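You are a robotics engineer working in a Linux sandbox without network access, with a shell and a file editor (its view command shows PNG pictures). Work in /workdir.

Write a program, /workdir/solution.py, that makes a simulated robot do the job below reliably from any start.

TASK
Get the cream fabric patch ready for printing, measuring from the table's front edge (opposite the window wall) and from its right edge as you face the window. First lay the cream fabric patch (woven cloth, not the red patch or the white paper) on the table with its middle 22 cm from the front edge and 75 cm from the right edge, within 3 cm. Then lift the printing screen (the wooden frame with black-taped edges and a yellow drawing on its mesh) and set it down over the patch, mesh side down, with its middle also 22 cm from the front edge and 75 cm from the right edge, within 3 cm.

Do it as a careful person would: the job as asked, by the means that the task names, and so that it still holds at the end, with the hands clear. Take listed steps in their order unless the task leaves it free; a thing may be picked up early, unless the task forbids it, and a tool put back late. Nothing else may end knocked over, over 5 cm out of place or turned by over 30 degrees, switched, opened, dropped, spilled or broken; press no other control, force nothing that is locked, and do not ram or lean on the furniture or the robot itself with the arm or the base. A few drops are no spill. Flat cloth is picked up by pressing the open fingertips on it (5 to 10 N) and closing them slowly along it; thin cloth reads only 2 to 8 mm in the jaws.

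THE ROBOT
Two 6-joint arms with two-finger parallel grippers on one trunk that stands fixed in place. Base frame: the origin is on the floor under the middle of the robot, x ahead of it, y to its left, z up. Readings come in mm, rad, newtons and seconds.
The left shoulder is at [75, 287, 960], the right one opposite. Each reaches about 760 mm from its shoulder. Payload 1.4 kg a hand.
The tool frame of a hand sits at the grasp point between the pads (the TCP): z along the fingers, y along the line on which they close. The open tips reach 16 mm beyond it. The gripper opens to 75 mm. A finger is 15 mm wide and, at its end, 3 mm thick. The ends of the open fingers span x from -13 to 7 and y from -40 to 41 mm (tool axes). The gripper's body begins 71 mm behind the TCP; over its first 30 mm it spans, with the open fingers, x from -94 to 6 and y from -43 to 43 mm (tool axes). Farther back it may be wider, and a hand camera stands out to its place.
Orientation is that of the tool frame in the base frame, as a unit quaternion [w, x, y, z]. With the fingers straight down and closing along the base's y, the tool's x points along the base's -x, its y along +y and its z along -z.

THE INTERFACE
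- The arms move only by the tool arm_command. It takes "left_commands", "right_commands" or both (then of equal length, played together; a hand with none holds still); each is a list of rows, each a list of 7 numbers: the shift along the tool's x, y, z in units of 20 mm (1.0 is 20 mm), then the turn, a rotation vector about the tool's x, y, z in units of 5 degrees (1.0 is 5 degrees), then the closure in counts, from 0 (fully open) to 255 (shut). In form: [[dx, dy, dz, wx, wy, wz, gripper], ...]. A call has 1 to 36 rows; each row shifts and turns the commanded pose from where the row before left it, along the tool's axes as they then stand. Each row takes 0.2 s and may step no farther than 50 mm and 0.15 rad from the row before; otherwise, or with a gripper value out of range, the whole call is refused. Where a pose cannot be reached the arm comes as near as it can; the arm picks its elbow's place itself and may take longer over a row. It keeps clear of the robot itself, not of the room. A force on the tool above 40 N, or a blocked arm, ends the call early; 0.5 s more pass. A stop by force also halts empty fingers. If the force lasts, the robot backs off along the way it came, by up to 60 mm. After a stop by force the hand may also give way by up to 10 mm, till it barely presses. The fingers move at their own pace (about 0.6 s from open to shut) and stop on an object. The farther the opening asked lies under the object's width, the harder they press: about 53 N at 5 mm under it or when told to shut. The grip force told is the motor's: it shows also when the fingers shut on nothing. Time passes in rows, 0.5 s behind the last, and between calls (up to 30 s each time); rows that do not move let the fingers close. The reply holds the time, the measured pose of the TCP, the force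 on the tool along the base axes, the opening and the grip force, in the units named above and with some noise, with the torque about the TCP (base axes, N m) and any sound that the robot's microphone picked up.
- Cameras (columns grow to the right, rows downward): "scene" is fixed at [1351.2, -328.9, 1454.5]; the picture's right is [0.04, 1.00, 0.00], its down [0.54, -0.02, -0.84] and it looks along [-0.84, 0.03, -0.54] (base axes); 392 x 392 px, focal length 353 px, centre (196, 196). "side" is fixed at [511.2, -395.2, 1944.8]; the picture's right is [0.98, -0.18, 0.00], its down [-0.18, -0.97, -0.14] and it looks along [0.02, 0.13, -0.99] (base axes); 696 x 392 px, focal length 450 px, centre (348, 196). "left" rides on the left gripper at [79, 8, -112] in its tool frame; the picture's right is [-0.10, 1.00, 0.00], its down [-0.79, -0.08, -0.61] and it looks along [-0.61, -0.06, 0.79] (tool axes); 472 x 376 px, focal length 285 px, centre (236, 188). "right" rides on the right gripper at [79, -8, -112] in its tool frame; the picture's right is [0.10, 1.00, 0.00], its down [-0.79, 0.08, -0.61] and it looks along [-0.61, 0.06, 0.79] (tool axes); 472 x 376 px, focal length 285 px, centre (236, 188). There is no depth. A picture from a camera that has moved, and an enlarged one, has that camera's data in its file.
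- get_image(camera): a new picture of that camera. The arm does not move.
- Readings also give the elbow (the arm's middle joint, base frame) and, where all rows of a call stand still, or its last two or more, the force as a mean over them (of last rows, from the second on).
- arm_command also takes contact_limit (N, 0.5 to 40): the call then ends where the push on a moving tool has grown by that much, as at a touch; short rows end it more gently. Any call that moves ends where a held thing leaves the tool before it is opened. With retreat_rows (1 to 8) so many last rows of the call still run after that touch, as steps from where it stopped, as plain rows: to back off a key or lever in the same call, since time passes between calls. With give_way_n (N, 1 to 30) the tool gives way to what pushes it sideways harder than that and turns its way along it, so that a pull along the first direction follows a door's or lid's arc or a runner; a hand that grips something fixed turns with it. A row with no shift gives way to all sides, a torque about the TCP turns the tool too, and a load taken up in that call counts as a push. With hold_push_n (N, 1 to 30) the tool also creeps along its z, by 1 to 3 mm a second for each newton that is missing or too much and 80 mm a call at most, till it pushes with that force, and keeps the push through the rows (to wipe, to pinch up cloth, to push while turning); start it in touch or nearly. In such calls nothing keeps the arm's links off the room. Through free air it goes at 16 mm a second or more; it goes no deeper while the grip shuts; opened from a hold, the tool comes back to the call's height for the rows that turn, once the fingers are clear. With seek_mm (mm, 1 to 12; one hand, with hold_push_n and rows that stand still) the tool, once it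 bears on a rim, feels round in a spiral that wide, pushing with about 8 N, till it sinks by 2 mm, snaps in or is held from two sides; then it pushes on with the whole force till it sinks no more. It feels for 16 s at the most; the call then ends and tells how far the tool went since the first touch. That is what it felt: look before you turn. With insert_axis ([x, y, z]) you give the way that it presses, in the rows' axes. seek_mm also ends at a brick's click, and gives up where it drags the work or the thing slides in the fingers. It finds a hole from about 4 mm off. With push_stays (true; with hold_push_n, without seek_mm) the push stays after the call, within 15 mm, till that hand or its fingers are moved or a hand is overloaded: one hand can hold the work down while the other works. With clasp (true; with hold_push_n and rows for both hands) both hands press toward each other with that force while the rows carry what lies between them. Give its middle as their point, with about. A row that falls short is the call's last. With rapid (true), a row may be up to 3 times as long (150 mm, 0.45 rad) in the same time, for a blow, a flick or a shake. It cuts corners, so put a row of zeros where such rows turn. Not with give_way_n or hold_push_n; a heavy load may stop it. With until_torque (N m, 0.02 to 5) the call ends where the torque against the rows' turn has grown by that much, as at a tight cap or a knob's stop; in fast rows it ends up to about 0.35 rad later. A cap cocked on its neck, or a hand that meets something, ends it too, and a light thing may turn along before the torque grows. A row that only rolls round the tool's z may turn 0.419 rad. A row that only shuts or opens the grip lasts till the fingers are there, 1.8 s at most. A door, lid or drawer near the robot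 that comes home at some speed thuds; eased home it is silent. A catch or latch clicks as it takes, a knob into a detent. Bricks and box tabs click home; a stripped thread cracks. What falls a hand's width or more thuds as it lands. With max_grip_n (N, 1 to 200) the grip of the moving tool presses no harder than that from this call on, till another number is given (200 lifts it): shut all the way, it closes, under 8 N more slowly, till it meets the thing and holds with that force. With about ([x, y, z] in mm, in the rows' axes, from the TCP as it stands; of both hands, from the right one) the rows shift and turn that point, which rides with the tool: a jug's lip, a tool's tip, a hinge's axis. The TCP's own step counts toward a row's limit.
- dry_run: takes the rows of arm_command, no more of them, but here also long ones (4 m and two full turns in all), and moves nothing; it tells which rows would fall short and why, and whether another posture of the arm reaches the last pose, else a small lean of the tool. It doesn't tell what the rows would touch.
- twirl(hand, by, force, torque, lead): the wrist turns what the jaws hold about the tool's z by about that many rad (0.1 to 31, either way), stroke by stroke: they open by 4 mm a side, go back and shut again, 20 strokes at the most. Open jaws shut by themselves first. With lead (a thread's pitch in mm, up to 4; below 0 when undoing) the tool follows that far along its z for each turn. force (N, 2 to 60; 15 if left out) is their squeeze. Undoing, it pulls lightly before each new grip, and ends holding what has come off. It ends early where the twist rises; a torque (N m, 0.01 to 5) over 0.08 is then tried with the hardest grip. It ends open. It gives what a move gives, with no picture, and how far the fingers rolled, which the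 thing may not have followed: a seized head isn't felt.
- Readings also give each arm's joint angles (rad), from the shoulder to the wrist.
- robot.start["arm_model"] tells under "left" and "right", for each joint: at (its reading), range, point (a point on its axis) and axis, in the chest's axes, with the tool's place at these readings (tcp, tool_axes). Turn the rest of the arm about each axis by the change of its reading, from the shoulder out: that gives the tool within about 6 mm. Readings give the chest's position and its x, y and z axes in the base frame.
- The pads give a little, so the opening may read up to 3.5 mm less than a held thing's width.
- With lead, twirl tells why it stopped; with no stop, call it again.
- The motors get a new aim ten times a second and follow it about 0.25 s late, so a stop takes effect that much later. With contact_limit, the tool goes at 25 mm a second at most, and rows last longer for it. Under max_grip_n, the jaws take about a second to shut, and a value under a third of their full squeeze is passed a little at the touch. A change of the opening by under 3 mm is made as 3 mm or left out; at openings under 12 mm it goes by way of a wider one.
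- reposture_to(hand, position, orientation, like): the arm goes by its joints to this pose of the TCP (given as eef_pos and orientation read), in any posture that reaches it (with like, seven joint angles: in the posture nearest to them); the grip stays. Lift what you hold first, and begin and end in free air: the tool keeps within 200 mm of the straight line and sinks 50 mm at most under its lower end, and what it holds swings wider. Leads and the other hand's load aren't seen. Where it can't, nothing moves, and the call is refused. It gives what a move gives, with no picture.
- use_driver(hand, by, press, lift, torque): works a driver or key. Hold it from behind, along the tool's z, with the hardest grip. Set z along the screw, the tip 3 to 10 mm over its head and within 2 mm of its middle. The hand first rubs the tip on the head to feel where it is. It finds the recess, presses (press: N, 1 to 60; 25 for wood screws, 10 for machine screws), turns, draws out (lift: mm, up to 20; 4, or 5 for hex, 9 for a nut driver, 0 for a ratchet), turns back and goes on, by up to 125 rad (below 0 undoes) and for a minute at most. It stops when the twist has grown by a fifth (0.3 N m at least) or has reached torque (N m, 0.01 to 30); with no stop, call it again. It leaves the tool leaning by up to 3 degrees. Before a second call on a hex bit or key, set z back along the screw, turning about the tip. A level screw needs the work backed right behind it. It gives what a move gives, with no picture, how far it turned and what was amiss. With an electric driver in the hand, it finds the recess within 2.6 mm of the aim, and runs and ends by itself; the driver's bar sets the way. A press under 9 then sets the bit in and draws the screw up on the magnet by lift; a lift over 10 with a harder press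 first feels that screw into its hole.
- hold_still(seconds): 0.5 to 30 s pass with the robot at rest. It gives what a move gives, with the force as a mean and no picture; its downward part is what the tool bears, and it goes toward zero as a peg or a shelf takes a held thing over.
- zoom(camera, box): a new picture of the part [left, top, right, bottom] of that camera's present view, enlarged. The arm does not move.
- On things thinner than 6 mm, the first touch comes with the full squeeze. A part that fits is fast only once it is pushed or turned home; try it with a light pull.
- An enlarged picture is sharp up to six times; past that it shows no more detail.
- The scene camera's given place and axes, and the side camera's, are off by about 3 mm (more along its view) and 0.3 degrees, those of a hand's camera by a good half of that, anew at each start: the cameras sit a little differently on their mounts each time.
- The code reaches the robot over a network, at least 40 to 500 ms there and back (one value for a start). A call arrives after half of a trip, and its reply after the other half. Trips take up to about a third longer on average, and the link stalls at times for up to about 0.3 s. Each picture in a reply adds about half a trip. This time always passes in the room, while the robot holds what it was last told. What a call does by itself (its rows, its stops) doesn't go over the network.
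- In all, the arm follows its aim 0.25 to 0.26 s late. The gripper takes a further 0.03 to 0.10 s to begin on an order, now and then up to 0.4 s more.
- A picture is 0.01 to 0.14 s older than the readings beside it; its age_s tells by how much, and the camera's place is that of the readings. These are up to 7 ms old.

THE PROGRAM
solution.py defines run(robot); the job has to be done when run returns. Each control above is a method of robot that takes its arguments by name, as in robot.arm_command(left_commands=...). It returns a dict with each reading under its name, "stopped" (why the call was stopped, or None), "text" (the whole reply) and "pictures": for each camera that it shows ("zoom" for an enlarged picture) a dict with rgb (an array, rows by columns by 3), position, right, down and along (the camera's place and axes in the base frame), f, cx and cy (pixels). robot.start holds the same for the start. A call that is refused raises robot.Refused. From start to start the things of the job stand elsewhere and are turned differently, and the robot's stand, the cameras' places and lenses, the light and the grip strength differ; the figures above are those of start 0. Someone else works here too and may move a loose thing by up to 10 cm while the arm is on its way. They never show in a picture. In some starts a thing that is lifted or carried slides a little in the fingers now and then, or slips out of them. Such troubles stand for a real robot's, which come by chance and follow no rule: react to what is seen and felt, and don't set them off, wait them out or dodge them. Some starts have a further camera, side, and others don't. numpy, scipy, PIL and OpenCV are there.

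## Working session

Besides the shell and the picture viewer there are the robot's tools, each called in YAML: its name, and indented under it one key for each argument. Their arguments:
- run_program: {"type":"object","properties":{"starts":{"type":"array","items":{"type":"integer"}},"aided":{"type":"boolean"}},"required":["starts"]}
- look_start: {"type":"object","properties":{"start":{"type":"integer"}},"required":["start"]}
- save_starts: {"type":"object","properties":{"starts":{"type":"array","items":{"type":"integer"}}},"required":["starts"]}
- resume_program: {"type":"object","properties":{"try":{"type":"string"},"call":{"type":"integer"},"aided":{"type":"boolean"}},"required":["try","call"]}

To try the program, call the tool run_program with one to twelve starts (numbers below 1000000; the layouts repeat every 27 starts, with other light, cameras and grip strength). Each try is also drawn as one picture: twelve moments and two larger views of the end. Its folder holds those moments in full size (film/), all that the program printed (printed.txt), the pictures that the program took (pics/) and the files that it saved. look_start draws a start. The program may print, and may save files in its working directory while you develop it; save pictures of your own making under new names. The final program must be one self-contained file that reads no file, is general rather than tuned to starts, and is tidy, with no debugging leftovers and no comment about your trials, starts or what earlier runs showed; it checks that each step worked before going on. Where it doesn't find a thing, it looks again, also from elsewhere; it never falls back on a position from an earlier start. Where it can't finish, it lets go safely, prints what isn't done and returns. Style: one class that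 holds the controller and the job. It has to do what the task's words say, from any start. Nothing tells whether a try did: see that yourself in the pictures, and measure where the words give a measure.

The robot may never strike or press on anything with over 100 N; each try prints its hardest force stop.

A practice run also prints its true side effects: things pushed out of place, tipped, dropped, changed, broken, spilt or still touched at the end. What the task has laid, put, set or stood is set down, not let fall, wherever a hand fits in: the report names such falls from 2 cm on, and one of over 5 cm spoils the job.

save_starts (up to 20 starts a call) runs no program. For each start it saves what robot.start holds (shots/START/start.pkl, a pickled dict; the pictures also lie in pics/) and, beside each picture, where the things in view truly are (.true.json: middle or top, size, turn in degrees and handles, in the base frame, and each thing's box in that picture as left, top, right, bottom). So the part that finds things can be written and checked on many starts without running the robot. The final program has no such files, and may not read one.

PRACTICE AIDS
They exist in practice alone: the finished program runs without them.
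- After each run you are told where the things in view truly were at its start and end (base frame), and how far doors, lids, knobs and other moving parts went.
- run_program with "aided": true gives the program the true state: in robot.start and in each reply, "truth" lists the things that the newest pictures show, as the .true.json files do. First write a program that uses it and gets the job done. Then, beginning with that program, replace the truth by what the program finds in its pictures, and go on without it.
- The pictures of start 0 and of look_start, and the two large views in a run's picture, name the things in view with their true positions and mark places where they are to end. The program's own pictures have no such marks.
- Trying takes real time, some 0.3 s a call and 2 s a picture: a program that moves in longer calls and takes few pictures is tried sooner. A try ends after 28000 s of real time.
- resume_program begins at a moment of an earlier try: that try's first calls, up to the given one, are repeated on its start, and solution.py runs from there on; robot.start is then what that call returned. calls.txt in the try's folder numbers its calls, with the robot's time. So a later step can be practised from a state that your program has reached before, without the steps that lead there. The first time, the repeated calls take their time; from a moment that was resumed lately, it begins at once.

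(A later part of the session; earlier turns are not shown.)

```bash
cd /workdir; python3 -c "
import pickle,json,glob
for s in range(40):
    d=pickle.load(open(f'shots/{s}/start.pkl','rb'))
    T={}
    for f in glob.glob(f'shots/{s}/pics/*.true.json'):
        j=json.load(open(f))
        j=j if isinstance(j,list) else j.get('things',j)
        for t in (j if isinstance(j,list) else [dict(name=k,**v) for k,v in j.items()]): T[t['name']]={k:v for k,v in t.items() if k not in('box','name')}
    print(s,list(d['pictures']),d['pictures']['scene']['position'],d['left_eef_pos'],d['right_eef_pos'])
    for k,v in T.items(): print('    ',k,v)
" | head -150
```

```text
0 ['scene', 'right', 'left', 'side'] [1351.2 -328.9 1454.5] [252.7, 102.1, 1010.6] [304.7, -136.0, 1010.5]
     fabric patch {'centre': [501.0, 171.0, 851.0], 'corners': [[614.0, 249.0, 851.0], [396.0, 259.0, 851.0], [387.0, 90.0, 851.0], [605.0, 79.0, 851.0]], 'top_z': 851.0, 'own_corners': [[387.0, 90.0, 851.0], [605.0, 79.0, 851.0], [614.0, 249.0, 851.0], [396.0, 259.0, 851.0]], 'lies_open': 1.0}
     work table {'centre': [1015.0, 4.0, 425.0], 'size': [1532.0, 1330.0, 850.0], 'yaw': -90.0, 'tilt': 0, 'foot_top_z': [0.0, 850.0]}
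     printing screen {'centre': [618.0, -456.0, 859.0], 'size': [406.0, 308.0, 18.0], 'yaw': -90.0, 'tilt': 0, 'foot_top_z': [850.0, 868.0]}
1 ['scene', 'right', 'left', 'side'] [1136.1   84.7 1501.5] [259.7, 84.6, 1010.3] [304.2, -144.1, 1013.7]
     fabric patch {'centre': [501.0, 171.0, 851.0], 'corners': [[614.0, 249.0, 851.0], [396.0, 259.0, 851.0], [387.0, 90.0, 851.0], [605.0, 79.0, 851.0]], 'top_z': 851.0, 'own_corners': [[387.0, 90.0, 851.0], [605.0, 79.0, 851.0], [614.0, 249.0, 851.0], [396.0, 259.0, 851.0]], 'lies_open': 1.0}
     work table {'centre': [1015.0, 4.0, 425.0], 'size': [1532.0, 1330.0, 850.0], 'yaw': -90.0, 'tilt': 0, 'foot_top_z': [0.0, 850.0]}
     printing screen {'centre': [493.0, -386.0, 859.0], 'size': [406.0, 308.0, 18.0], 'yaw': -90.0, 'tilt': 0, 'foot_top_z': [850.0, 868.0]}
2 ['scene', 'right', 'left', 'side'] [1198.8 -544.8 1490.6] [284.7, 172.9, 1010.9] [304.2, -135.6, 1010.5]
     fabric patch {'centre': [451.0, 221.0, 851.0], 'corners': [[564.0, 299.0, 851.0], [346.0, 309.0, 851.0], [337.0, 140.0, 851.0], [555.0, 129.0, 851.0]], 'top_z': 851.0, 'own_corners': [[337.0, 140.0, 851.0], [555.0, 129.0, 851.0], [564.0, 299.0, 851.0], [346.0, 309.0, 851.0]], 'lies_open': 1.0}
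     work table {'centre': [965.0, 54.0, 425.0], 'size': [1532.0, 1330.0, 850.0], 'yaw': -90.0, 'tilt': 0, 'foot_top_z': [0.0, 850.0]}
     printing screen {'centre': [622.0, -327.0, 859.0], 'size': [406.0, 308.0, 18.0], 'yaw': -90.0, 'tilt': 0, 'foot_top_z': [850.0, 868.0]}
     long tape strip {'centre': [639.0, 385.0, 857.0], 'corners': [[669.0, 249.0, 874.0], [657.0, 524.0, 864.0], [609.0, 523.0, 860.0], [622.0, 249.0, 883.0]], 'top_z': 883.0, 'own_corners': [[609.0, 523.0, 860.0], [622.0, 249.0, 883.0], [669.0, 249.0, 874.0], [657.0, 524.0, 864.0]], 'lies_open': 1.0}
3 ['scene', 'right', 'left', 'side'] [1293.5  -95.5 1457.3] [284.6, 176.8, 1009.7] [259.6, -88.2, 1010.4]
     fabric patch {'centre': [451.0, 221.0, 851.0], 'corners': [[564.0, 299.0, 851.0], [346.0, 309.0, 851.0], [337.0, 140.0, 851.0], [555.0, 129.0, 851.0]], 'top_z': 851.0, 'own_corners': [[337.0, 140.0, 851.0], [555.0, 129.0, 851.0], [564.0, 299.0, 851.0], [346.0, 309.0, 851.0]], 'lies_open': 1.0}
     work table {'centre': [965.0, 54.0, 425.0], 'size': [1532.0, 1330.0, 850.0], 'yaw': -90.0, 'tilt': 0, 'foot_top_z': [0.0, 850.0]}
     printing screen {'centre': [558.0, -384.0, 859.0], 'size': [406.0, 308.0, 18.0], 'yaw': -90.0, 'tilt': 0, 'foot_top_z': [850.0, 868.0]}
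     long tape strip {'centre': [639.0, 385.0, 857.0], 'corners': [[669.0, 249.0, 874.0], [657.0, 525.0, 864.0], [609.0, 523.0, 860.0], [622.0, 249.0, 883.0]], 'top_z': 883.0, 'own_corners': [[609.0, 523.0, 860.0], [622.0, 249.0, 883.0], [669.0, 249.0, 874.0], [657.0, 525.0, 864.0]], 'lies_open': 1.0}
4 ['scene', 'right', 'left', 'side'] [1029.3 -430.  1756.6] [301.3, 144.3, 1010.5] [264.2, -64.9, 1010.2]
     fabric patch {'centre': [501.0, 221.0, 851.0], 'corners': [[614.0, 299.0, 851.0], [396.0, 309.0, 851.0], [387.0, 140.0, 851.0], [605.0, 129.0, 851.0]], 'top_z': 851.0, 'own_corners': [[387.0, 140.0, 851.0], [605.0, 129.0, 851.0], [614.0, 299.0, 851.0], [396.0, 309.0, 851.0]], 'lies_open': 1.0}
     work table {'centre': [1015.0, 54.0, 425.0], 'size': [1532.0, 1330.0, 850.0], 'yaw': -90.0, 'tilt': 0, 'foot_top_z': [0.0, 850.0]}
     printing screen {'centre': [584.0, -418.0, 859.0], 'size': [406.0, 308.0, 18.0], 'yaw': -90.0, 'tilt': 0, 'foot_top_z': [850.0, 868.0]}
5 ['scene', 'right', 'left', 'side'] [1275.3   98.2 1491.4] [302.3, 141.8, 1010.9] [305.5, -135.9, 1010.3]
     fabric patch {'centre': [501.0, 171.0, 851.0], 'corners': [[614.0, 249.0, 851.0], [396.0, 259.0, 851.0], [387.0, 90.0, 851.0], [605.0, 79.0, 851.0]], 'top_z': 851.0, 'own_corners': [[387.0, 90.0, 851.0], [605.0, 79.0, 851.0], [614.0, 249.0, 851.0], [396.0, 259.0, 851.0]], 'lies_open': 1.0}
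     work table {'centre': [1015.0, 4.0, 425.0], 'size': [1532.0, 1330.0, 850.0], 'yaw': -90.0, 'tilt': 0, 'foot_top_z': [0.0, 850.0]}
     printing screen {'centre': [612.0, -491.0, 859.0], 'size': [406.0, 308.0, 18.0], 'yaw': -90.0, 'tilt': 0, 'foot_top_z': [850.0, 868.0]}
6 ['scene', 'right', 'left', 'side'] [1258.4 -628.7 2020.5] [258.0, 92.3, 1010.5] [284.7, -171.2, 1009.7]
     fabric patch {'centre': [551.0, 121.0, 851.0], 'corners': [[664.0, 199.0, 851.0], [446.0, 209.0, 851.0], [437.0, 40.0, 851.0], [655.0, 29.0, 851.0]], 'top_z': 851.0, 'own_corners': [[437.0, 40.0, 851.0], [655.0, 29.0, 851.0], [664.0, 199.0, 851.0], [446.0, 209.0, 851.0]], 'lies_open': 1.0}
     work table {'centre': [1065.0, -46.0, 425.0], 'size': [1532.0, 1330.0, 850.0], 'yaw': -90.0, 'tilt': 0, 'foot_top_z': [0.0, 850.0]}
     printing screen {'centre': [682.0, -440.0, 859.0], 'size': [406.0, 308.0, 18.0], 'yaw': -90.0, 'tilt': 0, 'foot_top_z': [850.0, 868.0]}
7 ['scene', 'right', 'left', 'side'] [ 924.6  150.8 1747.9] [295.7, 149.7, 1010.9] [262.4, -74.9, 1010.4]
     fabric patch {'centre': [551.0, 221.0, 851.0], 'corners': [[664.0, 299.0, 851.0], [446.0, 309.0, 851.0], [437.0, 140.0, 851.0], [655.0, 129.0, 851.0]], 'top_z': 851.0, 'own_corners': [[437.0, 140.0, 851.0], [655.0, 129.0, 851.0], [664.0, 299.0, 851.0], [446.0, 309.0, 851.0]], 'lies_open': 1.0}
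     work table {'centre': [1065.0, 54.0, 425.0], 'size': [1532.0, 1330.0, 850.0], 'yaw': -90.0, 'tilt': 0, 'foot_top_z': [0.0, 850.0]}
     printing screen {'centre': [540.0, -408.0, 859.0], 'size': [406.0, 308.0, 18.0], 'yaw': -90.0, 'tilt': 0, 'foot_top_z': [850.0, 868.0]}
8 ['scene', 'right', 'left', 'side'] [1268.1 -329.5 1448.3] [251.9, 101.9, 1010.7] [291.7, -156.1, 1011.4]
     fabric patch {'centre': [451.0, 121.0, 851.0], 'corners': [[564.0, 199.0, 851.0], [346.0, 209.0, 851.0], [337.0, 40.0, 851.0], [555.0, 29.0, 851.0]], 'top_z': 851.0, 'own_corners': [[337.0, 40.0, 851.0], [555.0, 29.0, 851.0], [564.0, 199.0, 851.0], [346.0, 209.0, 851.0]], 'lies_open': 1.0}
     work table {'centre': [965.0, -46.0, 425.0], 'size': [1532.0, 1330.0, 850.0], 'yaw': -90.0, 'tilt': 0, 'foot_top_z': [0.0, 850.0]}
     printing screen {'centre': [556.0, -426.0, 859.0], 'size': [406.0, 308.0, 18.0], 'yaw': -90.0, 'tilt': 0, 'foot_top_z': [850.0, 868.0]}
9 ['scene', 'right', 'left', 'side'] [1164.1 -419.6 1675.9] [255.9, 96.8, 1010.1] [257.2, -93.1, 1010.4]
     fabric patch {'centre': [451.0, 171.0, 851.0], 'corners': [[564.0, 249.0, 851.0], [346.0, 259.0, 851.0], [337.0, 90.0, 851.0], [555.0, 79.0, 851.0]], 'top_z': 851.0, 'own_corners': [[337.0, 90.0, 851.0], [555.0, 79.0, 851.0], [564.0, 249.0, 851.0], [346.0, 259.0, 851.0]], 'lies_open': 1.0}
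     work table {'centre': [965.0, 4.0, 425.0], 'size': [1532.0, 1330.0, 850.0], 'yaw': -90.0, 'tilt': 0, 'foot_top_z': [0.0, 850.0]}
     printing screen {'centre': [635.0, -431.0, 859.0], 'size': [406.0, 308.0, 18.0], 'yaw': -90.0, 'tilt': 0, 'foot_top_z': [850.0, 868.0]}
10 ['scene', 'right', 'left', 'side'] [1174.3  189.3 1509.2] [300.3, 143.1, 1010.4] [252.3, -102.8, 1009.8]
     fabric patch {'centre': [451.0, 221.0, 851.0], 'corners': [[564.0, 299.0, 851.0], [346.0, 309.0, 851.0], [337.0, 140.0, 851.0], [555.0, 129.0, 851.0]], 'top_z': 851.0, 'own_corners': [[337.0, 140.0, 851.0], [555.0, 129.0, 851.0], [564.0, 299.0, 851.0], [346.0, 309.0, 851.0]], 'lies_open': 1.0}
     work table {'centre': [965.0, 54.0, 425.0], 'size': [1532.0, 1330.0, 850.0], 'yaw': -90.0, 'tilt': 0, 'foot_top_z': [0.0, 850.0]}
     printing screen {'centre': [575.0, -351.0, 859.0], 'size': [406.0, 308.0, 18.0], 'yaw': -90.0, 'tilt': 0, 'foot_top_z': [850.0, 868.0]}
     long tape strip {'centre': [639.0, 385.0, 857.0], 'corners': [[669.0, 249.0, 874.0], [657.0, 524.0, 864.0], [609.0, 523.0, 860.0], [622.0, 249.0, 883.0]], 'top_z': 883.0, 'own_corners': [[609.0, 523.0, 860.0], [622.0, 249.0, 883.0], [669.0, 249.0, 874.0], [657.0, 524.0, 864.0]], 'lies_open': 1.0}
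11 ['scene', 'right', 'left', 'side'] [1445.5 -241.6 1699.6] [260.1, 79.1, 1010.9] [294.8, -156.1, 1011.0]
     fabric patch {'centre': [501.0, 171.0, 851.0], 'corners': [[614.0, 249.0, 851.0], [396.0, 259.0, 851.0], [387.0, 90.0, 851.0], [605.0, 79.0, 851.0]], 'top_z': 851.0, 'own_corners': [[387.0, 90.0, 851.0], [605.0, 79.0, 851.0], [614.0, 249.0, 851.0], [396.0, 259.0, 851.0]], 'lies_open': 1.0}
     work table {'centre': [1015.0, 4.0, 425.0], 'size': [1532.0, 1330.0, 850.0], 'yaw': -90.0, 'tilt': 0, 'foot_top_z': [0.0, 850.0]}
     printing screen {'centre': [482.0, -329.0, 859.0], 'size': [406.0, 308.0, 18.0], 'yaw': -90.0, 'tilt': 0, 'foot_top_z': [850.0, 868.0]}
12 ['scene', 'right', 'left', 'side'] [1261.1  -89.3 1581. ] [263.4, 75.7, 1010.4] [294.7, -155.2, 1010.5]
     fabric patch {'centre': [501.0, 121.0, 851.0], 'corners': [[614.0, 199.0, 851.0], [396.0, 209.0, 851.0], [387.0, 40.0, 851.0], [605.0, 29.0, 851.0]], 'top_z': 851.0, 'own_corners': [[387.0, 40.0, 851.0], [605.0, 29.0, 851.0], [614.0, 199.0, 851.0], [396.0, 209.0, 851.0]], 'lies_open': 1.0}
     work table {'centre': [1015.0, -46.0, 425.0], 'size': [1532.0, 1330.0, 850.0], 'yaw': -90.0, 'tilt': 0, 'foot_top_z': [0.0, 850.0]}
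     printing screen {'centre': [626.0, -524.0, 859.0], 'size': [406.0, 308.0, 18.0], 'yaw': -90.0, 'tilt': 0, 'foot_top_z': [850.0, 868.0]}
13 ['scene', 'right', 'left', 'side'] [1171.  -277.2 1675.1] [268.1, 53.0, 1012.8] [284.4, -174.6, 1010.4]
     fabric patch {'centre': [501.0, 121.0, 851.0], 'corners': [[614.0, 199.0, 851.0], [396.0, 209.0, 851.0], [387.0, 40.0, 851.0], [605.0, 29.0, 851.0]], 'top_z': 851.0, 'own_corners': [[387.0, 40.0, 851.0], [605.0, 29.0, 851.0], [614.0, 199.0, 851.0], [396.0, 209.0, 851.0]], 'lies_open': 1.0}
     work table {'centre': [1015.0, -46.0, 425.0], 'size': [1532.0, 1330.0, 850.0], 'yaw': -90.0, 'tilt': 0, 'foot_top_z': [0.0, 850.0]}
     printing screen {'centre': [632.0, -445.0, 859.0], 'size': [406.0, 308.0, 18.0], 'yaw': -90.0, 'tilt': 0, 'foot_top_z': [850.0, 868.0]}
14 ['scene', 'right', 'left', 'side'] [1199.8   15.8 1512. ] [304.4, 139.9, 1010.5] [259.9, -86.0, 1011.4]
     fabric patch {'centre': [451.0, 221.0, 851.0], 'corners': [[564.0, 299.0, 851.0], [346.0, 309.0, 851.0], [337.0, 140.0, 851.0], [555.0, 129.0, 851.0]], 'top_z': 851.0, 'own_corners': [[337.0, 140.0, 851.0], [555.0, 129.0, 851.0], [564.0, 299.0, 851.0], [346.0, 309.0, 851.0]], 'lies_open': 1.0}
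     work table {'centre': [965.0, 54.0, 425.0], 'size': [1532.0, 1330.0, 850.0], 'yaw': -90.0, 'tilt': 0, 'foot_top_z': [0.0, 850.0]}
     printing screen {'centre': [485.0, -425.0, 859.0], 'size': [406.0, 308.0, 18.0], 'yaw': -90.0, 'tilt': 0, 'foot_top_z': [850.0, 868.0]}
     long tape strip {'centre': [639.0, 385.0, 857.0], 'corners': [[669.0, 249.0, 874.0], [657.0, 525.0, 864.0], [609.0, 523.0, 860.0], [622.0, 249.0, 883.0]], 'top_z': 883.0, 'own_corners': [[609.0, 523.0, 860.0], [622.0, 249.0, 883.0], [669.0, 249.0, 874.0], [657.0, 525.0, 864.0]], 'lies_open': 1.0}
15 ['scene', 'right', 'left', 'side'] [1223.9 -532.3 1463.5] [256.1, 95.6, 1009.9] [257.9, -91.1, 1010.8]
     fabric patch {'centre': [451.0, 171.0, 851.0], 'corners': [[564.0, 249.0, 851.0], [346.0, 259.0, 851.0], [337.0, 90.0, 851.0], [555.0, 79.0, 851.0]], 'top_z': 851.0, 'own_corners': [[337.0, 90.0, 851.0], [555.0, 79.0, 851.0], [564.0, 249.0, 851.0], [346.0, 259.0, 851.0]], 'lies_open': 1.0}
     work table {'centre': [965.0, 4.0, 425.0], 'size': [1532.0, 1330.0, 850.0], 'yaw': -90.0, 'tilt': 0, 'foot_top_z': [0.0, 850.0]}
     printing screen {'centre': [639.0, -326.0, 859.0], 'size': [406.0, 308.0, 18.0], 'yaw': -90.0, 'tilt': 0, 'foot_top_z': [850.0, 868.0]}
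16 ['scene', 'right', 'left', 'side'] [1226.6  -82.  1493.2] [300.8, 139.2, 1010.7] [256.2, -93.5, 1010.7]
     fabric patch {'centre': [501.0, 221.0, 851.0], 'corners': [[614.0, 299.0, 851.0], [396.0, 309.0, 851.0], [387.0, 140.0, 851.0], [605.0, 129.0, 851.0]], 'top_z': 851.0, 'own_corners': [[387.0, 140.0, 851.0], [605.0, 129.0, 851.0], [614.0, 299.0, 851.0], [396.0, 309.0, 851.0]], 'lies_open': 1.0}
     work table {'centre': [1015.0, 54.0, 425.0], 'size': [1532.0, 1330.0, 850.0], 'yaw': -90.0, 'tilt': 0, 'foot_top_z': [0.0, 850.0]}
     printing screen {'centre': [546.0, -308.0, 859.0], 'size': [406.0, 308.0, 18.0], 'yaw': -90.0, 'tilt': 0, 'foot_top_z': [850.0, 868.0]}
17 ['scene', 'right', 'left', 'side'] [1130.5 -232.6 1659.2] [265.3, 59.6, 1011.4] [287.1, -167.3, 1009.6]
     fabric patch {'centre': [501.0, 121.0, 851.0], 'corners': [[614.0, 199.0, 851.0], [396.0, 209.0, 851.0], [387.0, 40.0, 851.0], [605.0, 29.0, 851.0]], 'top_z': 851.0, 'own_corners': [[387.0, 40.0, 851.0], [605.0, 29.0, 851.0], [614.0, 199.0, 851.0], [396.0, 209.0, 851.0]], 'lies_open': 1.0}
     work table {'centre': [1015.0, -46.0, 425.0], 'size': [1532.0, 1330.0, 850.0], 'yaw': -90.0, 'tilt': 0, 'foot_top_z': [0.0, 850.0]}
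     printing screen {'centre': [544.0, -481.0, 859.0], 'size': [406.0, 308.0, 18.0], 'yaw': -90.0, 'tilt': 0, 'foot_top_z': [850.0, 868.0]}
18 ['scene', 'right', 'left', 'side'] [1259.6 -127.7 1503.1] [304.7, 132.1, 1010.5] [299.2, -156.1, 1013.4]
     fabric patch {'centre': [501.0, 171.0, 851.0], 'corners': [[614.0, 249.0, 851.0], [396.0, 259.0, 851.0], [387.0, 90.0, 851.0], [605.0, 79.0, 851.0]], 'top_z': 851.0, 'own_corners': [[387.0, 90.0, 851.0], [605.0, 79.0, 851.0], [614.0, 249.0, 851.0], [396.0, 259.0, 851.0]], 'lies_open': 1.0}
     work table {'centre': [1015.0, 4.0, 425.0], 'size': [1532.0, 1330.0, 850.0], 'yaw': -90.0, 'tilt': 0, 'foot_top_z': [0.0, 850.0]}
     printing screen {'centre': [565.0, -395.0, 859.0], 'size': [406.0, 308.0, 18.0], 'yaw': -90.0, 'tilt': 0, 'foot_top_z': [850.0, 868.0]}
19 ['scene', 'right', 'left', 'side'] [ 962.7  250.9 1692.5] [292.0, 159.3, 1012.3] [256.0, -93.0, 1011.3]
     fabric patch {'centre': [501.0, 221.0, 851.0], 'corners': [[614.0, 299.0, 851.0], [396.0, 309.0, 851.0], [387.0, 140.0, 851.0], [605.0, 129.0, 851.0]], 'top_z': 851.0, 'own_corners': [[387.0, 140.0, 851.0], [605.0, 129.0, 851.0], [614.0, 299.0, 851.0], [396.0, 309.0, 851.0]], 'lies_open': 1.0}
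     work table {'centre': [1015.0, 54.0, 425.0], 'size': [1532.0, 1330.0, 850.0], 'yaw': -90.0, 'tilt': 0, 'foot_top_z': [0.0, 850.0]}
     printing screen {'centre': [573.0, -422.0, 859.0], 'size': [406.0, 308.0, 18.0], 'yaw': -90.0, 'tilt': 0, 'foot_top_z': [850.0, 868.0]}
20 ['scene', 'right', 'left', 'side'] [1222.9 -229.  1554.1] [265.7, 66.8, 1010.8] [290.4, -158.6, 1010.1]
     fabric patch {'centre': [501.0, 121.0, 851.0], 'corners': [[614.0, 199.0, 851.0], [396.0, 209.0, 851.0], [387.0, 40.0, 851.0], [605.0, 29.0, 851.0]], 'top_z': 851.0, 'own_corners': [[387.0, 40.0, 851.0], [605.0, 29.0, 851.0], [614.0, 199.0, 851.0], [396.0, 209.0, 851.0]], 'lies_open': 1.0}
     work table {'centre': [1015.0, -46.0, 425.0], 'size': [1532.0, 1330.0, 850.0], 'yaw': -90.0, 'tilt': 0, 'foot_top_z': [0.0, 850.0]}
     printing screen {'centre': [529.0, -505.0, 859.0], 'size': [406.0, 308.0, 18.0], 'yaw': -90.0, 'tilt': 0, 'foot_top_z': [850.0, 868.0]}
21 ['scene', 'right', 'left', 'side'] [1197.6 -292.6 1650.2] [259.5, 87.3, 1010.0] [303.4, -140.3, 1010.6]
     fabric patch {'centre': [551.0, 171.0, 851.0], 'corners': [[664.0, 249.0, 851.0], [446.0, 259.0, 851.0], [437.0, 90.0, 851.0], [655.0, 79.0, 851.0]], 'top_z': 851.0, 'own_corners': [[437.0, 90.0, 851.0], [655.0, 79.0, 851.0], [664.0, 249.0, 851.0], [446.0, 259.0, 851.0]], 'lies_open': 1.0}
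     work table {'centre': [1065.0, 4.0, 425.0], 'size': [1532.0, 1330.0, 850.0], 'yaw': -90.0, 'tilt': 0, 'foot_top_z': [0.0, 850.0]}
     printing screen {'centre': [590.0, -468.0, 859.0], 'size': [406.0, 308.0, 18.0], 'yaw': -90.0, 'tilt': 0, 'foot_top_z': [850.0, 868.0]}
22 ['scene', 'right', 'left', 'side'] [1502.1  368.5 1688.3] [245.2, 117.9, 1031.6] [299.4, -154.3, 1013.7]
     fabric patch {'centre': [501.0, 171.0, 851.0], 'corners': [[614.0, 249.0, 851.0], [396.0, 259.0, 851.0], [387.0, 90.0, 851.0], [605.0, 79.0, 851.0]], 'top_z': 851.0, 'own_corners': [[387.0, 90.0, 851.0], [605.0, 79.0, 851.0], [614.0, 249.0, 851.0], [396.0, 259.0, 851.0]], 'lies_open': 1.0}
     work table {'centre': [1015.0, 4.0, 425.0], 'size': [1532.0, 1330.0, 850.0], 'yaw': -90.0, 'tilt': 0, 'foot_top_z': [0.0, 850.0]}
     printing screen {'centre': [709.0, -379.0, 859.0], 'size': [406.0, 308.0, 18.0], 'yaw': -90.0, 'tilt': 0, 'foot_top_z': [850.0, 868.0]}
23 ['scene', 'right', 'left', 'side'] [1205.6 -105.6 1657. ] [254.1, 101.5, 1010.1] [256.5, -96.0, 1010.2]
     fabric patch {'centre': [501.0, 171.0, 851.0], 'corners': [[614.0, 249.0, 851.0], [396.0, 259.0, 851.0], [387.0, 90.0, 851.0], [605.0, 79.0, 851.0]], 'top_z': 851.0, 'own_corners': [[387.0, 90.0, 851.0], [605.0, 79.0, 851.0], [614.0, 249.0, 851.0], [396.0, 259.0, 851.0]], 'lies_open': 1.0}
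     work table {'centre': [1015.0, 4.0, 425.0], 'size': [1532.0, 1330.0, 850.0], 'yaw': -90.0, 'tilt': 0, 'foot_top_z': [0.0, 850.0]}
     printing screen {'centre': [630.0, -456.0, 859.0], 'size': [406.0, 308.0, 18.0], 'yaw': -90.0, 'tilt': 0, 'foot_top_z': [850.0, 868.0]}
24 ['scene', 'right', 'left', 'side'] [ 973.1  306.5 1493.2] [268.0, 56.5, 1010.8] [279.4, -182.2, 1010.2]
     fabric patch {'centre': [451.0, 121.0, 851.0], 'corners': [[564.0, 199.0, 851.0], [346.0, 209.0, 851.0], [337.0, 40.0, 851.0], [555.0, 29.0, 851.0]], 'top_z': 851.0, 'own_corners': [[337.0, 40.0, 851.0], [555.0, 29.0, 851.0], [564.0, 199.0, 851.0], [346.0, 209.0, 851.0]], 'lies_open': 1.0}
     work table {'centre': [965.0, -46.0, 425.0], 'size': [1532.0, 1330.0, 850.0], 'yaw': -90.0, 'tilt': 0, 'foot_top_z': [0.0, 850.0]}
     printing screen {'centre': [537.0, -367.0, 859.0], 'size': [406.0, 308.0, 18.0], 'yaw': -90.0, 'tilt': 0, 'foot_top_z': [850.0, 868.0]}
25 ['scene', 'right', 'left', 'side'] [1225.1 -123.4 1539.1] [256.3, 95.4, 1010.4] [288.2, -165.9, 1009.9]
     fabric patch {'centre': [501.0, 121.0, 851.0], 'corners': [[614.0, 199.0, 851.0], [396.0, 209.0, 851.0], [387.0, 40.0, 851.0], [605.0, 29.0, 851.0]], 'top_z': 851.0, 'own_corners': [[387.0, 40.0, 851.0], [605.0, 29.0, 851.0], [614.0, 199.0, 851.0], [396.0, 209.0, 851.0]], 'lies_open': 1.0}
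     work table {'centre': [1015.0, -46.0, 425.0], 'size': [1532.0, 1330.0, 850.0], 'yaw': -90.0, 'tilt': 0, 'foot_top_z': [0.0, 850.0]}
     printing screen {'centre': [600.0, -393.0, 859.0], 'size': [406.0, 308.0, 18.0], 'yaw': -90.0, 'tilt': 0, 'foot_top_z': [850.0, 868.0]}
26 ['scene', 'right', 'left', 'side'] [1232.7  -71.6 1622.4] [259.4, 82.1, 1010.8] [276.9, -183.9, 1009.4]
     fabric patch {'centre': [501.0, 121.0, 851.0], 'corners': [[614.0, 199.0, 851.0], [396.0, 209.0, 851.0], [387.0, 40.0, 851.0], [605.0, 29.0, 851.0]], 'top_z': 851.0, 'own_corners': [[387.0, 40.0, 851.0], [605.0, 29.0, 851.0], [614.0, 199.0, 851.0], [396.0, 209.0, 851.0]], 'lies_open': 1.0}
     work table {'centre': [1015.0, -46.0, 425.0], 'size': [1532.0, 1330.0, 850.0], 'yaw': -90.0, 'tilt': 0, 'foot_top_z': [0.0, 850.0]}
     printing screen {'centre': [654.0, -495.0, 859.0], 'size': [406.0, 308.0, 18.0], 'yaw': -90.0, 'tilt': 0, 'foot_top_z': [850.0, 868.0]}
27 ['scene', 'right', 'left', 'side'] [1294.8 -565.1 1462.7] [305.7, 133.0, 1010.9] [294.9, -154.1, 1010.2]
     fabric patch {'centre': [501.0, 171.0, 851.0], 'corners': [[614.0, 249.0, 851.0], [396.0, 259.0, 851.0], [387.0, 90.0, 851.0], [605.0, 79.0, 851.0]], 'top_z': 851.0, 'own_corners': [[387.0, 90.0, 851.0], [605.0, 79.0, 851.0], [614.0, 249.0, 851.0], [396.0, 259.0, 851.0]], 'lies_open': 1.0}
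     work table {'centre': [1015.0, 4.0, 425.0], 'size': [1532.0, 1330.0, 850.0], 'yaw': -90.0, 'tilt': 0, 'foot_top_z': [0.0, 850.0]}
     printing screen {'centre': [618.0, -456.0, 859.0], 'size': [406.0, 308.0, 18.0], 'yaw': -90.0, 'tilt': 0, 'foot_top_z': [850.0, 868.0]}
28 ['scene', 'right', 'left', 'side'] [1103.7 -109.2 1609.1] [297.1, 148.7, 1010.7] [256.2, -94.7, 1009.6]
     fabric patch {'centre': [501.0, 171.0, 851.0], 'corners': [[614.0, 249.0, 851.0], [396.0, 259.0, 851.0], [387.0, 90.0, 851.0], [605.0, 79.0, 851.0]], 'top_z': 851.0, 'own_corners': [[387.0, 90.0, 851.0], [605.0, 79.0, 851.0], [614.0, 249.0, 851.0], [396.0, 259.0, 851.0]], 'lies_open': 1.0}
     work table {'centre': [1015.0, 4.0, 425.0], 'size': [1532.0, 1330.0, 850.0], 'yaw': -90.0, 'tilt': 0, 'foot_top_z': [0.0, 850.0]}
     printing screen {'centre': [493.0, -386.0, 859.0], 'size': [406.0, 308.0, 18.0], 'yaw': -90.0, 'tilt': 0, 'foot_top_z': [850.0, 868.0]}
29 ['scene', 'right', 'left', 'side'] [1581.9 -362.  1664.1] [234.7, 137.4, 1034.6] [264.6, -62.3, 1010.8]
     fabric patch {'centre': [451.0, 221.0, 851.0], 'corners': [[564.0, 299.0, 851.0], [346.0, 309.0, 851.0], [337.0, 140.0, 851.0], [555.0, 129.0, 851.0]], 'top_z': 851.0, 'own_corners': [[337.0, 140.0, 851.0], [555.0, 129.0, 851.0], [564.0, 299.0, 851.0], [346.0, 309.0, 851.0]], 'lies_open': 1.0}
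     work table {'centre': [965.0, 54.0, 425.0], 'size': [1532.0, 1330.0, 850.0], 'yaw': -90.0, 'tilt': 0, 'foot_top_z': [0.0, 850.0]}
     printing screen {'centre': [622.0, -327.0, 859.0], 'size': [406.0, 308.0, 18.0], 'yaw': -90.0, 'tilt': 0, 'foot_top_z': [850.0, 868.0]}
30 ['scene', 'right', 'left', 'side'] [1144.5  -24.9 1640.9] [294.0, 157.2, 1010.5] [262.7, -73.2, 1010.8]
     fabric patch {'centre': [451.0, 221.0, 851.0], 'corners': [[564.0, 299.0, 851.0], [346.0, 309.0, 851.0], [337.0, 140.0, 851.0], [555.0, 129.0, 851.0]], 'top_z': 851.0, 'own_corners': [[337.0, 140.0, 851.0], [555.0, 129.0, 851.0], [564.0, 299.0, 851.0], [346.0, 309.0, 851.0]], 'lies_open': 1.0}
     work table {'centre': [965.0, 54.0, 425.0], 'size': [1532.0, 1330.0, 850.0], 'yaw': -90.0, 'tilt': 0, 'foot_top_z': [0.0, 850.0]}
     printing screen {'centre': [558.0, -384.0, 859.0], 'size': [406.0, 308.0, 18.0], 'yaw': -90.0, 'tilt': 0, 'foot_top_z': [850.0, 868.0]}
     long tape strip {'centre': [639.0, 385.0, 857.0], 'corners': [[669.0, 249.0, 874.0], [657.0, 524.0, 864.0], [609.0, 523.0, 860.0], [622.0, 249.0, 883.0]], 'top_z': 883.0, 'own_corners': [[609.0, 523.0, 860.0], [622.0, 249.0, 883.0], [669.0, 249.0, 874.0], [657.0, 524.0, 864.0]], 'lies_open': 1.0}
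31 ['scene', 'right', 'left', 'side'] [1292.  -162.3 1524.9] [295.6, 157.6, 1010.2] [261.5, -80.2, 1010.0]
     fabric patch {'centre': [501.0, 221.0, 851.0], 'corners': [[614.0, 299.0, 851.0], [396.0, 309.0, 851.0], [387.0, 140.0, 851.0], [605.0, 129.0, 851.0]], 'top_z': 851.0, 'own_corners': [[387.0, 140.0, 851.0], [605.0, 129.0, 851.0], [614.0, 299.0, 851.0], [396.0, 309.0, 851.0]], 'lies_open': 1.0}
     work table {'centre': [1015.0, 54.0, 425.0], 'size': [1532.0, 1330.0, 850.0], 'yaw': -90.0, 'tilt': 0, 'foot_top_z': [0.0, 850.0]}
     printing screen {'centre': [584.0, -418.0, 859.0], 'size': [406.0, 308.0, 18.0], 'yaw': -90.0, 'tilt': 0, 'foot_top_z': [850.0, 868.0]}
32 ['scene', 'right', 'left', 'side'] [1248.    23.1 1572.7] [297.7, 150.0, 1010.8] [300.6, -143.6, 1010.1]
     fabric patch {'centre': [501.0, 171.0, 851.0], 'corners': [[614.0, 249.0, 851.0], [396.0, 259.0, 851.0], [387.0, 90.0, 851.0], [605.0, 79.0, 851.0]], 'top_z': 851.0, 'own_corners': [[387.0, 90.0, 851.0], [605.0, 79.0, 851.0], [614.0, 249.0, 851.0], [396.0, 259.0, 851.0]], 'lies_open': 1.0}
     work table {'centre': [1015.0, 4.0, 425.0], 'size': [1532.0, 1330.0, 850.0], 'yaw': -90.0, 'tilt': 0, 'foot_top_z': [0.0, 850.0]}
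     printing screen {'centre': [612.0, -491.0, 859.0], 'size': [406.0, 308.0, 18.0], 'yaw': -90.0, 'tilt': 0, 'foot_top_z': [850.0, 868.0]}
33 ['scene', 'right', 'left', 'side'] [1249.5 -689.6 1470.3] [263.3, 67.6, 1011.4] [297.8, -147.8, 1010.2]
     fabric patch {'centre': [551.0, 121.0, 851.0], 'corners': [[664.0, 199.0, 851.0], [446.0, 209.0, 851.0], [437.0, 40.0, 851.0], [655.0, 29.0, 851.0]], 'top_z': 851.0, 'own_corners': [[437.0, 40.0, 851.0], [655.0, 29.0, 851.0], [664.0, 199.0, 851.0], [446.0, 209.0, 851.0]], 'lies_open': 1.0}
     work table {'centre': [1065.0, -46.0, 425.0], 'size': [1532.0, 1330.0, 850.0], 'yaw': -90.0, 'tilt': 0, 'foot_top_z': [0.0, 850.0]}
     printing screen {'centre': [682.0, -440.0, 859.0], 'size': [406.0, 308.0, 18.0], 'yaw': -90.0, 'tilt': 0, 'foot_top_z': [850.0, 868.0]}
34 ['scene', 'right', 'left', 'side'] [1584.6  -42.2 1634.7] [300.0, 142.1, 1010.7] [252.6, -103.1, 1010.1]
     fabric patch {'centre': [551.0, 221.0, 851.0], 'corners': [[664.0, 299.0, 851.0], [446.0, 309.0, 851.0], [437.0, 140.0, 851.0], [655.0, 129.0, 851.0]], 'top_z': 851.0, 'own_corners': [[437.0, 140.0, 851.0], [655.0, 129.0, 851.0], [664.0, 299.0, 851.0], [446.0, 309.0, 851.0]], 'lies_open': 1.0}
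     work table {'centre': [1065.0, 54.0, 425.0], 'size': [1532.0, 1330.0, 850.0], 'yaw': -90.0, 'tilt': 0, 'foot_top_z': [0.0, 850.0]}
     printing screen {'centre': [540.0, -408.0, 859.0], 'size': [406.0, 308.0, 18.0], 'yaw': -90.0, 'tilt': 0, 'foot_top_z': [850.0, 868.0]}
35 ['scene', 'right', 'left', 'side'] [1141.9 -625.  1504.6] [265.6, 64.9, 1010.9] [277.7, -181.6, 1010.1]
     fabric patch {'centre': [451.0, 121.0, 851.0], 'corners': [[564.0, 199.0, 851.0], [346.0, 209.0, 851.0], [337.0, 40.0, 851.0], [555.0, 29.0, 851.0]], 'top_z': 851.0, 'own_corners': [[337.0, 40.0, 851.0], [555.0, 29.0, 851.0], [564.0, 199.0, 851.0], [346.0, 209.0, 851.0]], 'lies_open': 1.0}
     work table {'centre': [965.0, -46.0, 425.0], 'size': [1532.0, 1330.0, 850.0], 'yaw': -90.0, 'tilt': 0, 'foot_top_z': [0.0, 850.0]}
     printing screen {'centre': [556.0, -426.0, 859.0], 'size': [406.0, 308.0, 18.0], 'yaw': -90.0, 'tilt': 0, 'foot_top_z': [850.0, 868.0]}
36 ['scene', 'right', 'left', 'side'] [1188.1 -623.2 1557.1] [297.1, 154.7, 1010.0] [287.8, -165.7, 1009.6]
```

```bash
mkdir -p /workdir/dev/v; cd /workdir; cat > dev/mont.py <<'E'
import pickle,numpy as np,cv2,sys
def load(s): return pickle.load(open(f'/workdir/shots/{s}/start.pkl','rb'))
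def mont(ims,cols,path,labels=None):
    h=max(i.shape[0] for i in ims); w=max(i.shape[1] for i in ims)
    rows=(len(ims)+cols-1)//cols
    M=np.zeros((rows*h,cols*w,3),np.uint8)
    for k,i in enumerate(ims):
        if i.ndim==2: i=np.dstack([i]*3)
        i=np.ascontiguousarray(i).copy()
        if labels is not None: cv2.putText(i,str(labels[k]),(4,16),0,0.55,(255,0,255),2)
        M[k//cols*h:k//cols*h+i.shape[0],k%cols*w:k%cols*w+i.shape[1]]=i
    cv2.imwrite(path,M[...,::-1])
E
python3 -c "
import sys; sys.path.insert(0,'dev')
from mont import *
D=[load(s) for s in range(40)]
print([ 'side' in d['pictures'] for d in D])
for s,d in enumerate(D):
    print(s,[(c,p['rgb'].shape[:2],p['f']) for c,p in d['pictures'].items()], d['pictures'].get('side',{}).get('position'))
mont([d['pictures']['scene']['rgb'] for d in D[:20]],5,'dev/v/scene0.png',range(20))
mont([d['pictures']['scene']['rgb'] for d in D[20:]],5,'dev/v/scene1.png',range(20,40))
mont([d['pictures']['side']['rgb'] for d in D[:12]],3,'dev/v/side0.png',range(12))
"
```

```text
[True, True, True, True, True, True, True, True, True, True, True, True, True, True, True, True, True, True, True, True, True, True, True, True, True, True, True, True, True, True, True, True, True, True, True, True, True, True, True, True]
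0 [('scene', (392, 392), 353.2), ('right', (376, 472), 285.2), ('left', (376, 472), 285.2), ('side', (392, 696), 450.0)] [ 511.2 -395.2 1944.8]
1 [('scene', (392, 392), 374.1), ('right', (376, 472), 285.2), ('left', (376, 472), 285.2), ('side', (392, 696), 538.5)] [ 158.1 -105.7 1841.3]
2 [('scene', (392, 392), 441.5), ('right', (376, 472), 285.2), ('left', (376, 472), 285.2), ('side', (392, 696), 538.5)] [ 332.8 -565.3 2188.6]
3 [('scene', (392, 392), 344.3), ('right', (376, 472), 285.2), ('left', (376, 472), 285.2), ('side', (392, 696), 411.7)] [ 671.4 -249.2 1910.3]
4 [('scene', (392, 392), 431.9), ('right', (376, 472), 285.2), ('left', (376, 472), 285.2), ('side', (392, 696), 453.3)] [ 551.   -22.7 1933.9]
5 [('scene', (392, 392), 325.4), ('right', (376, 472), 285.2), ('left', (376, 472), 285.2), ('side', (392, 696), 332.3)] [ 665.2 -407.4 1938. ]
6 [('scene', (392, 392), 538.5), ('right', (376, 472), 285.2), ('left', (376, 472), 285.2), ('side', (392, 696), 345.9)] [ 712.4 -372.7 1925.4]
7 [('scene', (392, 392), 409.4), ('right', (376, 472), 285.2), ('left', (376, 472), 285.2), ('side', (392, 696), 534.2)] [ 429.3 -305.2 1930. ]
8 [('scene', (392, 392), 380.3), ('right', (376, 472), 285.2), ('left', (376, 472), 285.2), ('side', (392, 696), 538.5)] [ 482.1 -600.  2211.3]
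9 [('scene', (392, 392), 438.4), ('right', (376, 472), 285.2), ('left', (376, 472), 285.2), ('side', (392, 696), 467.3)] [ 712.  -571.1 2241.7]
10 [('scene', (392, 392), 361.2), ('right', (376, 472), 285.2), ('left', (376, 472), 285.2), ('side', (392, 696), 441.9)] [ 478.3 -359.9 1903.9]
11 [('scene', (392, 392), 538.5), ('right', (376, 472), 285.2), ('left', (376, 472), 285.2), ('side', (392, 696), 538.5)] [ 797.1 -516.1 2120.2]
12 [('scene', (392, 392), 338.2), ('right', (376, 472), 285.2), ('left', (376, 472), 285.2), ('side', (392, 696), 538.5)] [ 164.1 -546.2 2241.4]
13 [('scene', (392, 392), 385.7), ('right', (376, 472), 285.2), ('left', (376, 472), 285.2), ('side', (392, 696), 538.5)] [ 238.8 -321.6 1881.9]
14 [('scene', (392, 392), 340.1), ('right', (376, 472), 285.2), ('left', (376, 472), 285.2), ('side', (392, 696), 407.5)] [ 767.3 -379.7 1859.9]
15 [('scene', (392, 392), 451.0), ('right', (376, 472), 285.2), ('left', (376, 472), 285.2), ('side', (392, 696), 361.6)] [ 708.9 -375.7 1870.4]
16 [('scene', (392, 392), 366.8), ('right', (376, 472), 285.2), ('left', (376, 472), 285.2), ('side', (392, 696), 439.3)] [ 514.1 -251.4 1890.4]
17 [('scene', (392, 392), 361.1), ('right', (376, 472), 285.2), ('left', (376, 472), 285.2), ('side', (392, 696), 488.6)] [ 616.4 -663.5 2210.2]
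18 [('scene', (392, 392), 357.5), ('right', (376, 472), 285.2), ('left', (376, 472), 285.2), ('side', (392, 696), 345.3)] [ 619. -294. 1898.]
19 [('scene', (392, 392), 360.3), ('right', (376, 472), 285.2), ('left', (376, 472), 285.2), ('side', (392, 696), 538.5)] [ 190.1 -377.1 1884.7]
20 [('scene', (392, 392), 344.0), ('right', (376, 472), 285.2), ('left', (376, 472), 285.2), ('side', (392, 696), 350.9)] [ 556.7 -494.3 1907.1]
21 [('scene', (392, 392), 356.0), ('right', (376, 472), 285.2), ('left', (376, 472), 285.2), ('side', (392, 696), 538.5)] [ 253.1 -555.4 2244.3]
22 [('scene', (392, 392), 461.0), ('right', (376, 472), 285.2), ('left', (376, 472), 285.2), ('side', (392, 696), 407.5)] [ 620.7 -460.6 1919.7]
23 [('scene', (392, 392), 348.3), ('right', (376, 472), 285.2), ('left', (376, 472), 285.2), ('side', (392, 696), 538.5)] [ 243.6  -49.8 1899.1]
24 [('scene', (392, 392), 392.3), ('right', (376, 472), 285.2), ('left', (376, 472), 285.2), ('side', (392, 696), 538.5)] [ 342.1 -454.1 1834.1]
25 [('scene', (392, 392), 373.3), ('right', (376, 472), 285.2), ('left', (376, 472), 285.2), ('side', (392, 696), 538.5)] [ 179.6 -327.7 1840.2]
26 [('scene', (392, 392), 341.8), ('right', (376, 472), 285.2), ('left', (376, 472), 285.2), ('side', (392, 696), 538.5)] [ 227.2 -433.5 1899.8]
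27 [('scene', (392, 392), 426.6), ('right', (376, 472), 285.2), ('left', (376, 472), 285.2), ('side', (392, 696), 538.5)] [ 477.2 -373.5 1936.3]
28 [('scene', (392, 392), 368.2), ('right', (376, 472), 285.2), ('left', (376, 472), 285.2), ('side', (392, 696), 538.5)] [ 897.2 -371.  2154.1]
29 [('scene', (392, 392), 538.5), ('right', (376, 472), 285.2), ('left', (376, 472), 285.2), ('side', (392, 696), 478.6)] [ 352.   -45.1 1911.4]
30 [('scene', (392, 392), 355.0), ('right', (376, 472), 285.2), ('left', (376, 472), 285.2), ('side', (392, 696), 363.8)] [ 684.9 -325.2 1898.3]
31 [('scene', (392, 392), 340.0), ('right', (376, 472), 285.2), ('left', (376, 472), 285.2), ('side', (392, 696), 349.1)] [ 590.5 -350.4 1936.1]
32 [('scene', (392, 392), 325.4), ('right', (376, 472), 285.2), ('left', (376, 472), 285.2), ('side', (392, 696), 538.5)] [ 301.2 -418.4 1917.4]
33 [('scene', (392, 392), 436.3), ('right', (376, 472), 285.2), ('left', (376, 472), 285.2), ('side', (392, 696), 362.7)] [ 635.7 -539.4 1898.8]
34 [('scene', (392, 392), 458.7), ('right', (376, 472), 285.2), ('left', (376, 472), 285.2), ('side', (392, 696), 538.5)] [ 636.8 -178.4 1925.2]
35 [('scene', (392, 392), 452.4), ('right', (376, 472), 285.2), ('left', (376, 472), 285.2), ('side', (392, 696), 359.8)] [ 559.3 -370.1 1896. ]
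36 [('scene', (392, 392), 416.9), ('right', (376, 472), 285.2), ('left', (376, 472), 285.2), ('side', (392, 696), 538.5)] [ 256.9 -582.  2217.6]
37 [('scene', (392, 392), 513.3), ('right', (376, 472), 285.2), ('left', (376, 472), 285.2), ('side', (392, 696), 367.4)] [ 577.7 -348.9 1900.4]
38 [('scene', (392, 392), 380.4), ('right', (376, 472), 285.2), ('left', (376, 472), 285.2), ('side', (392, 696), 538.5)] [ 483.2 -528.2 2171.3]
39 [('scene', (392, 392), 403.9), ('right', (376, 472), 285.2), ('left', (376, 472), 285.2), ('side', (392, 696), 538.5)] [ 177.4 -139.5 1885.1]
```

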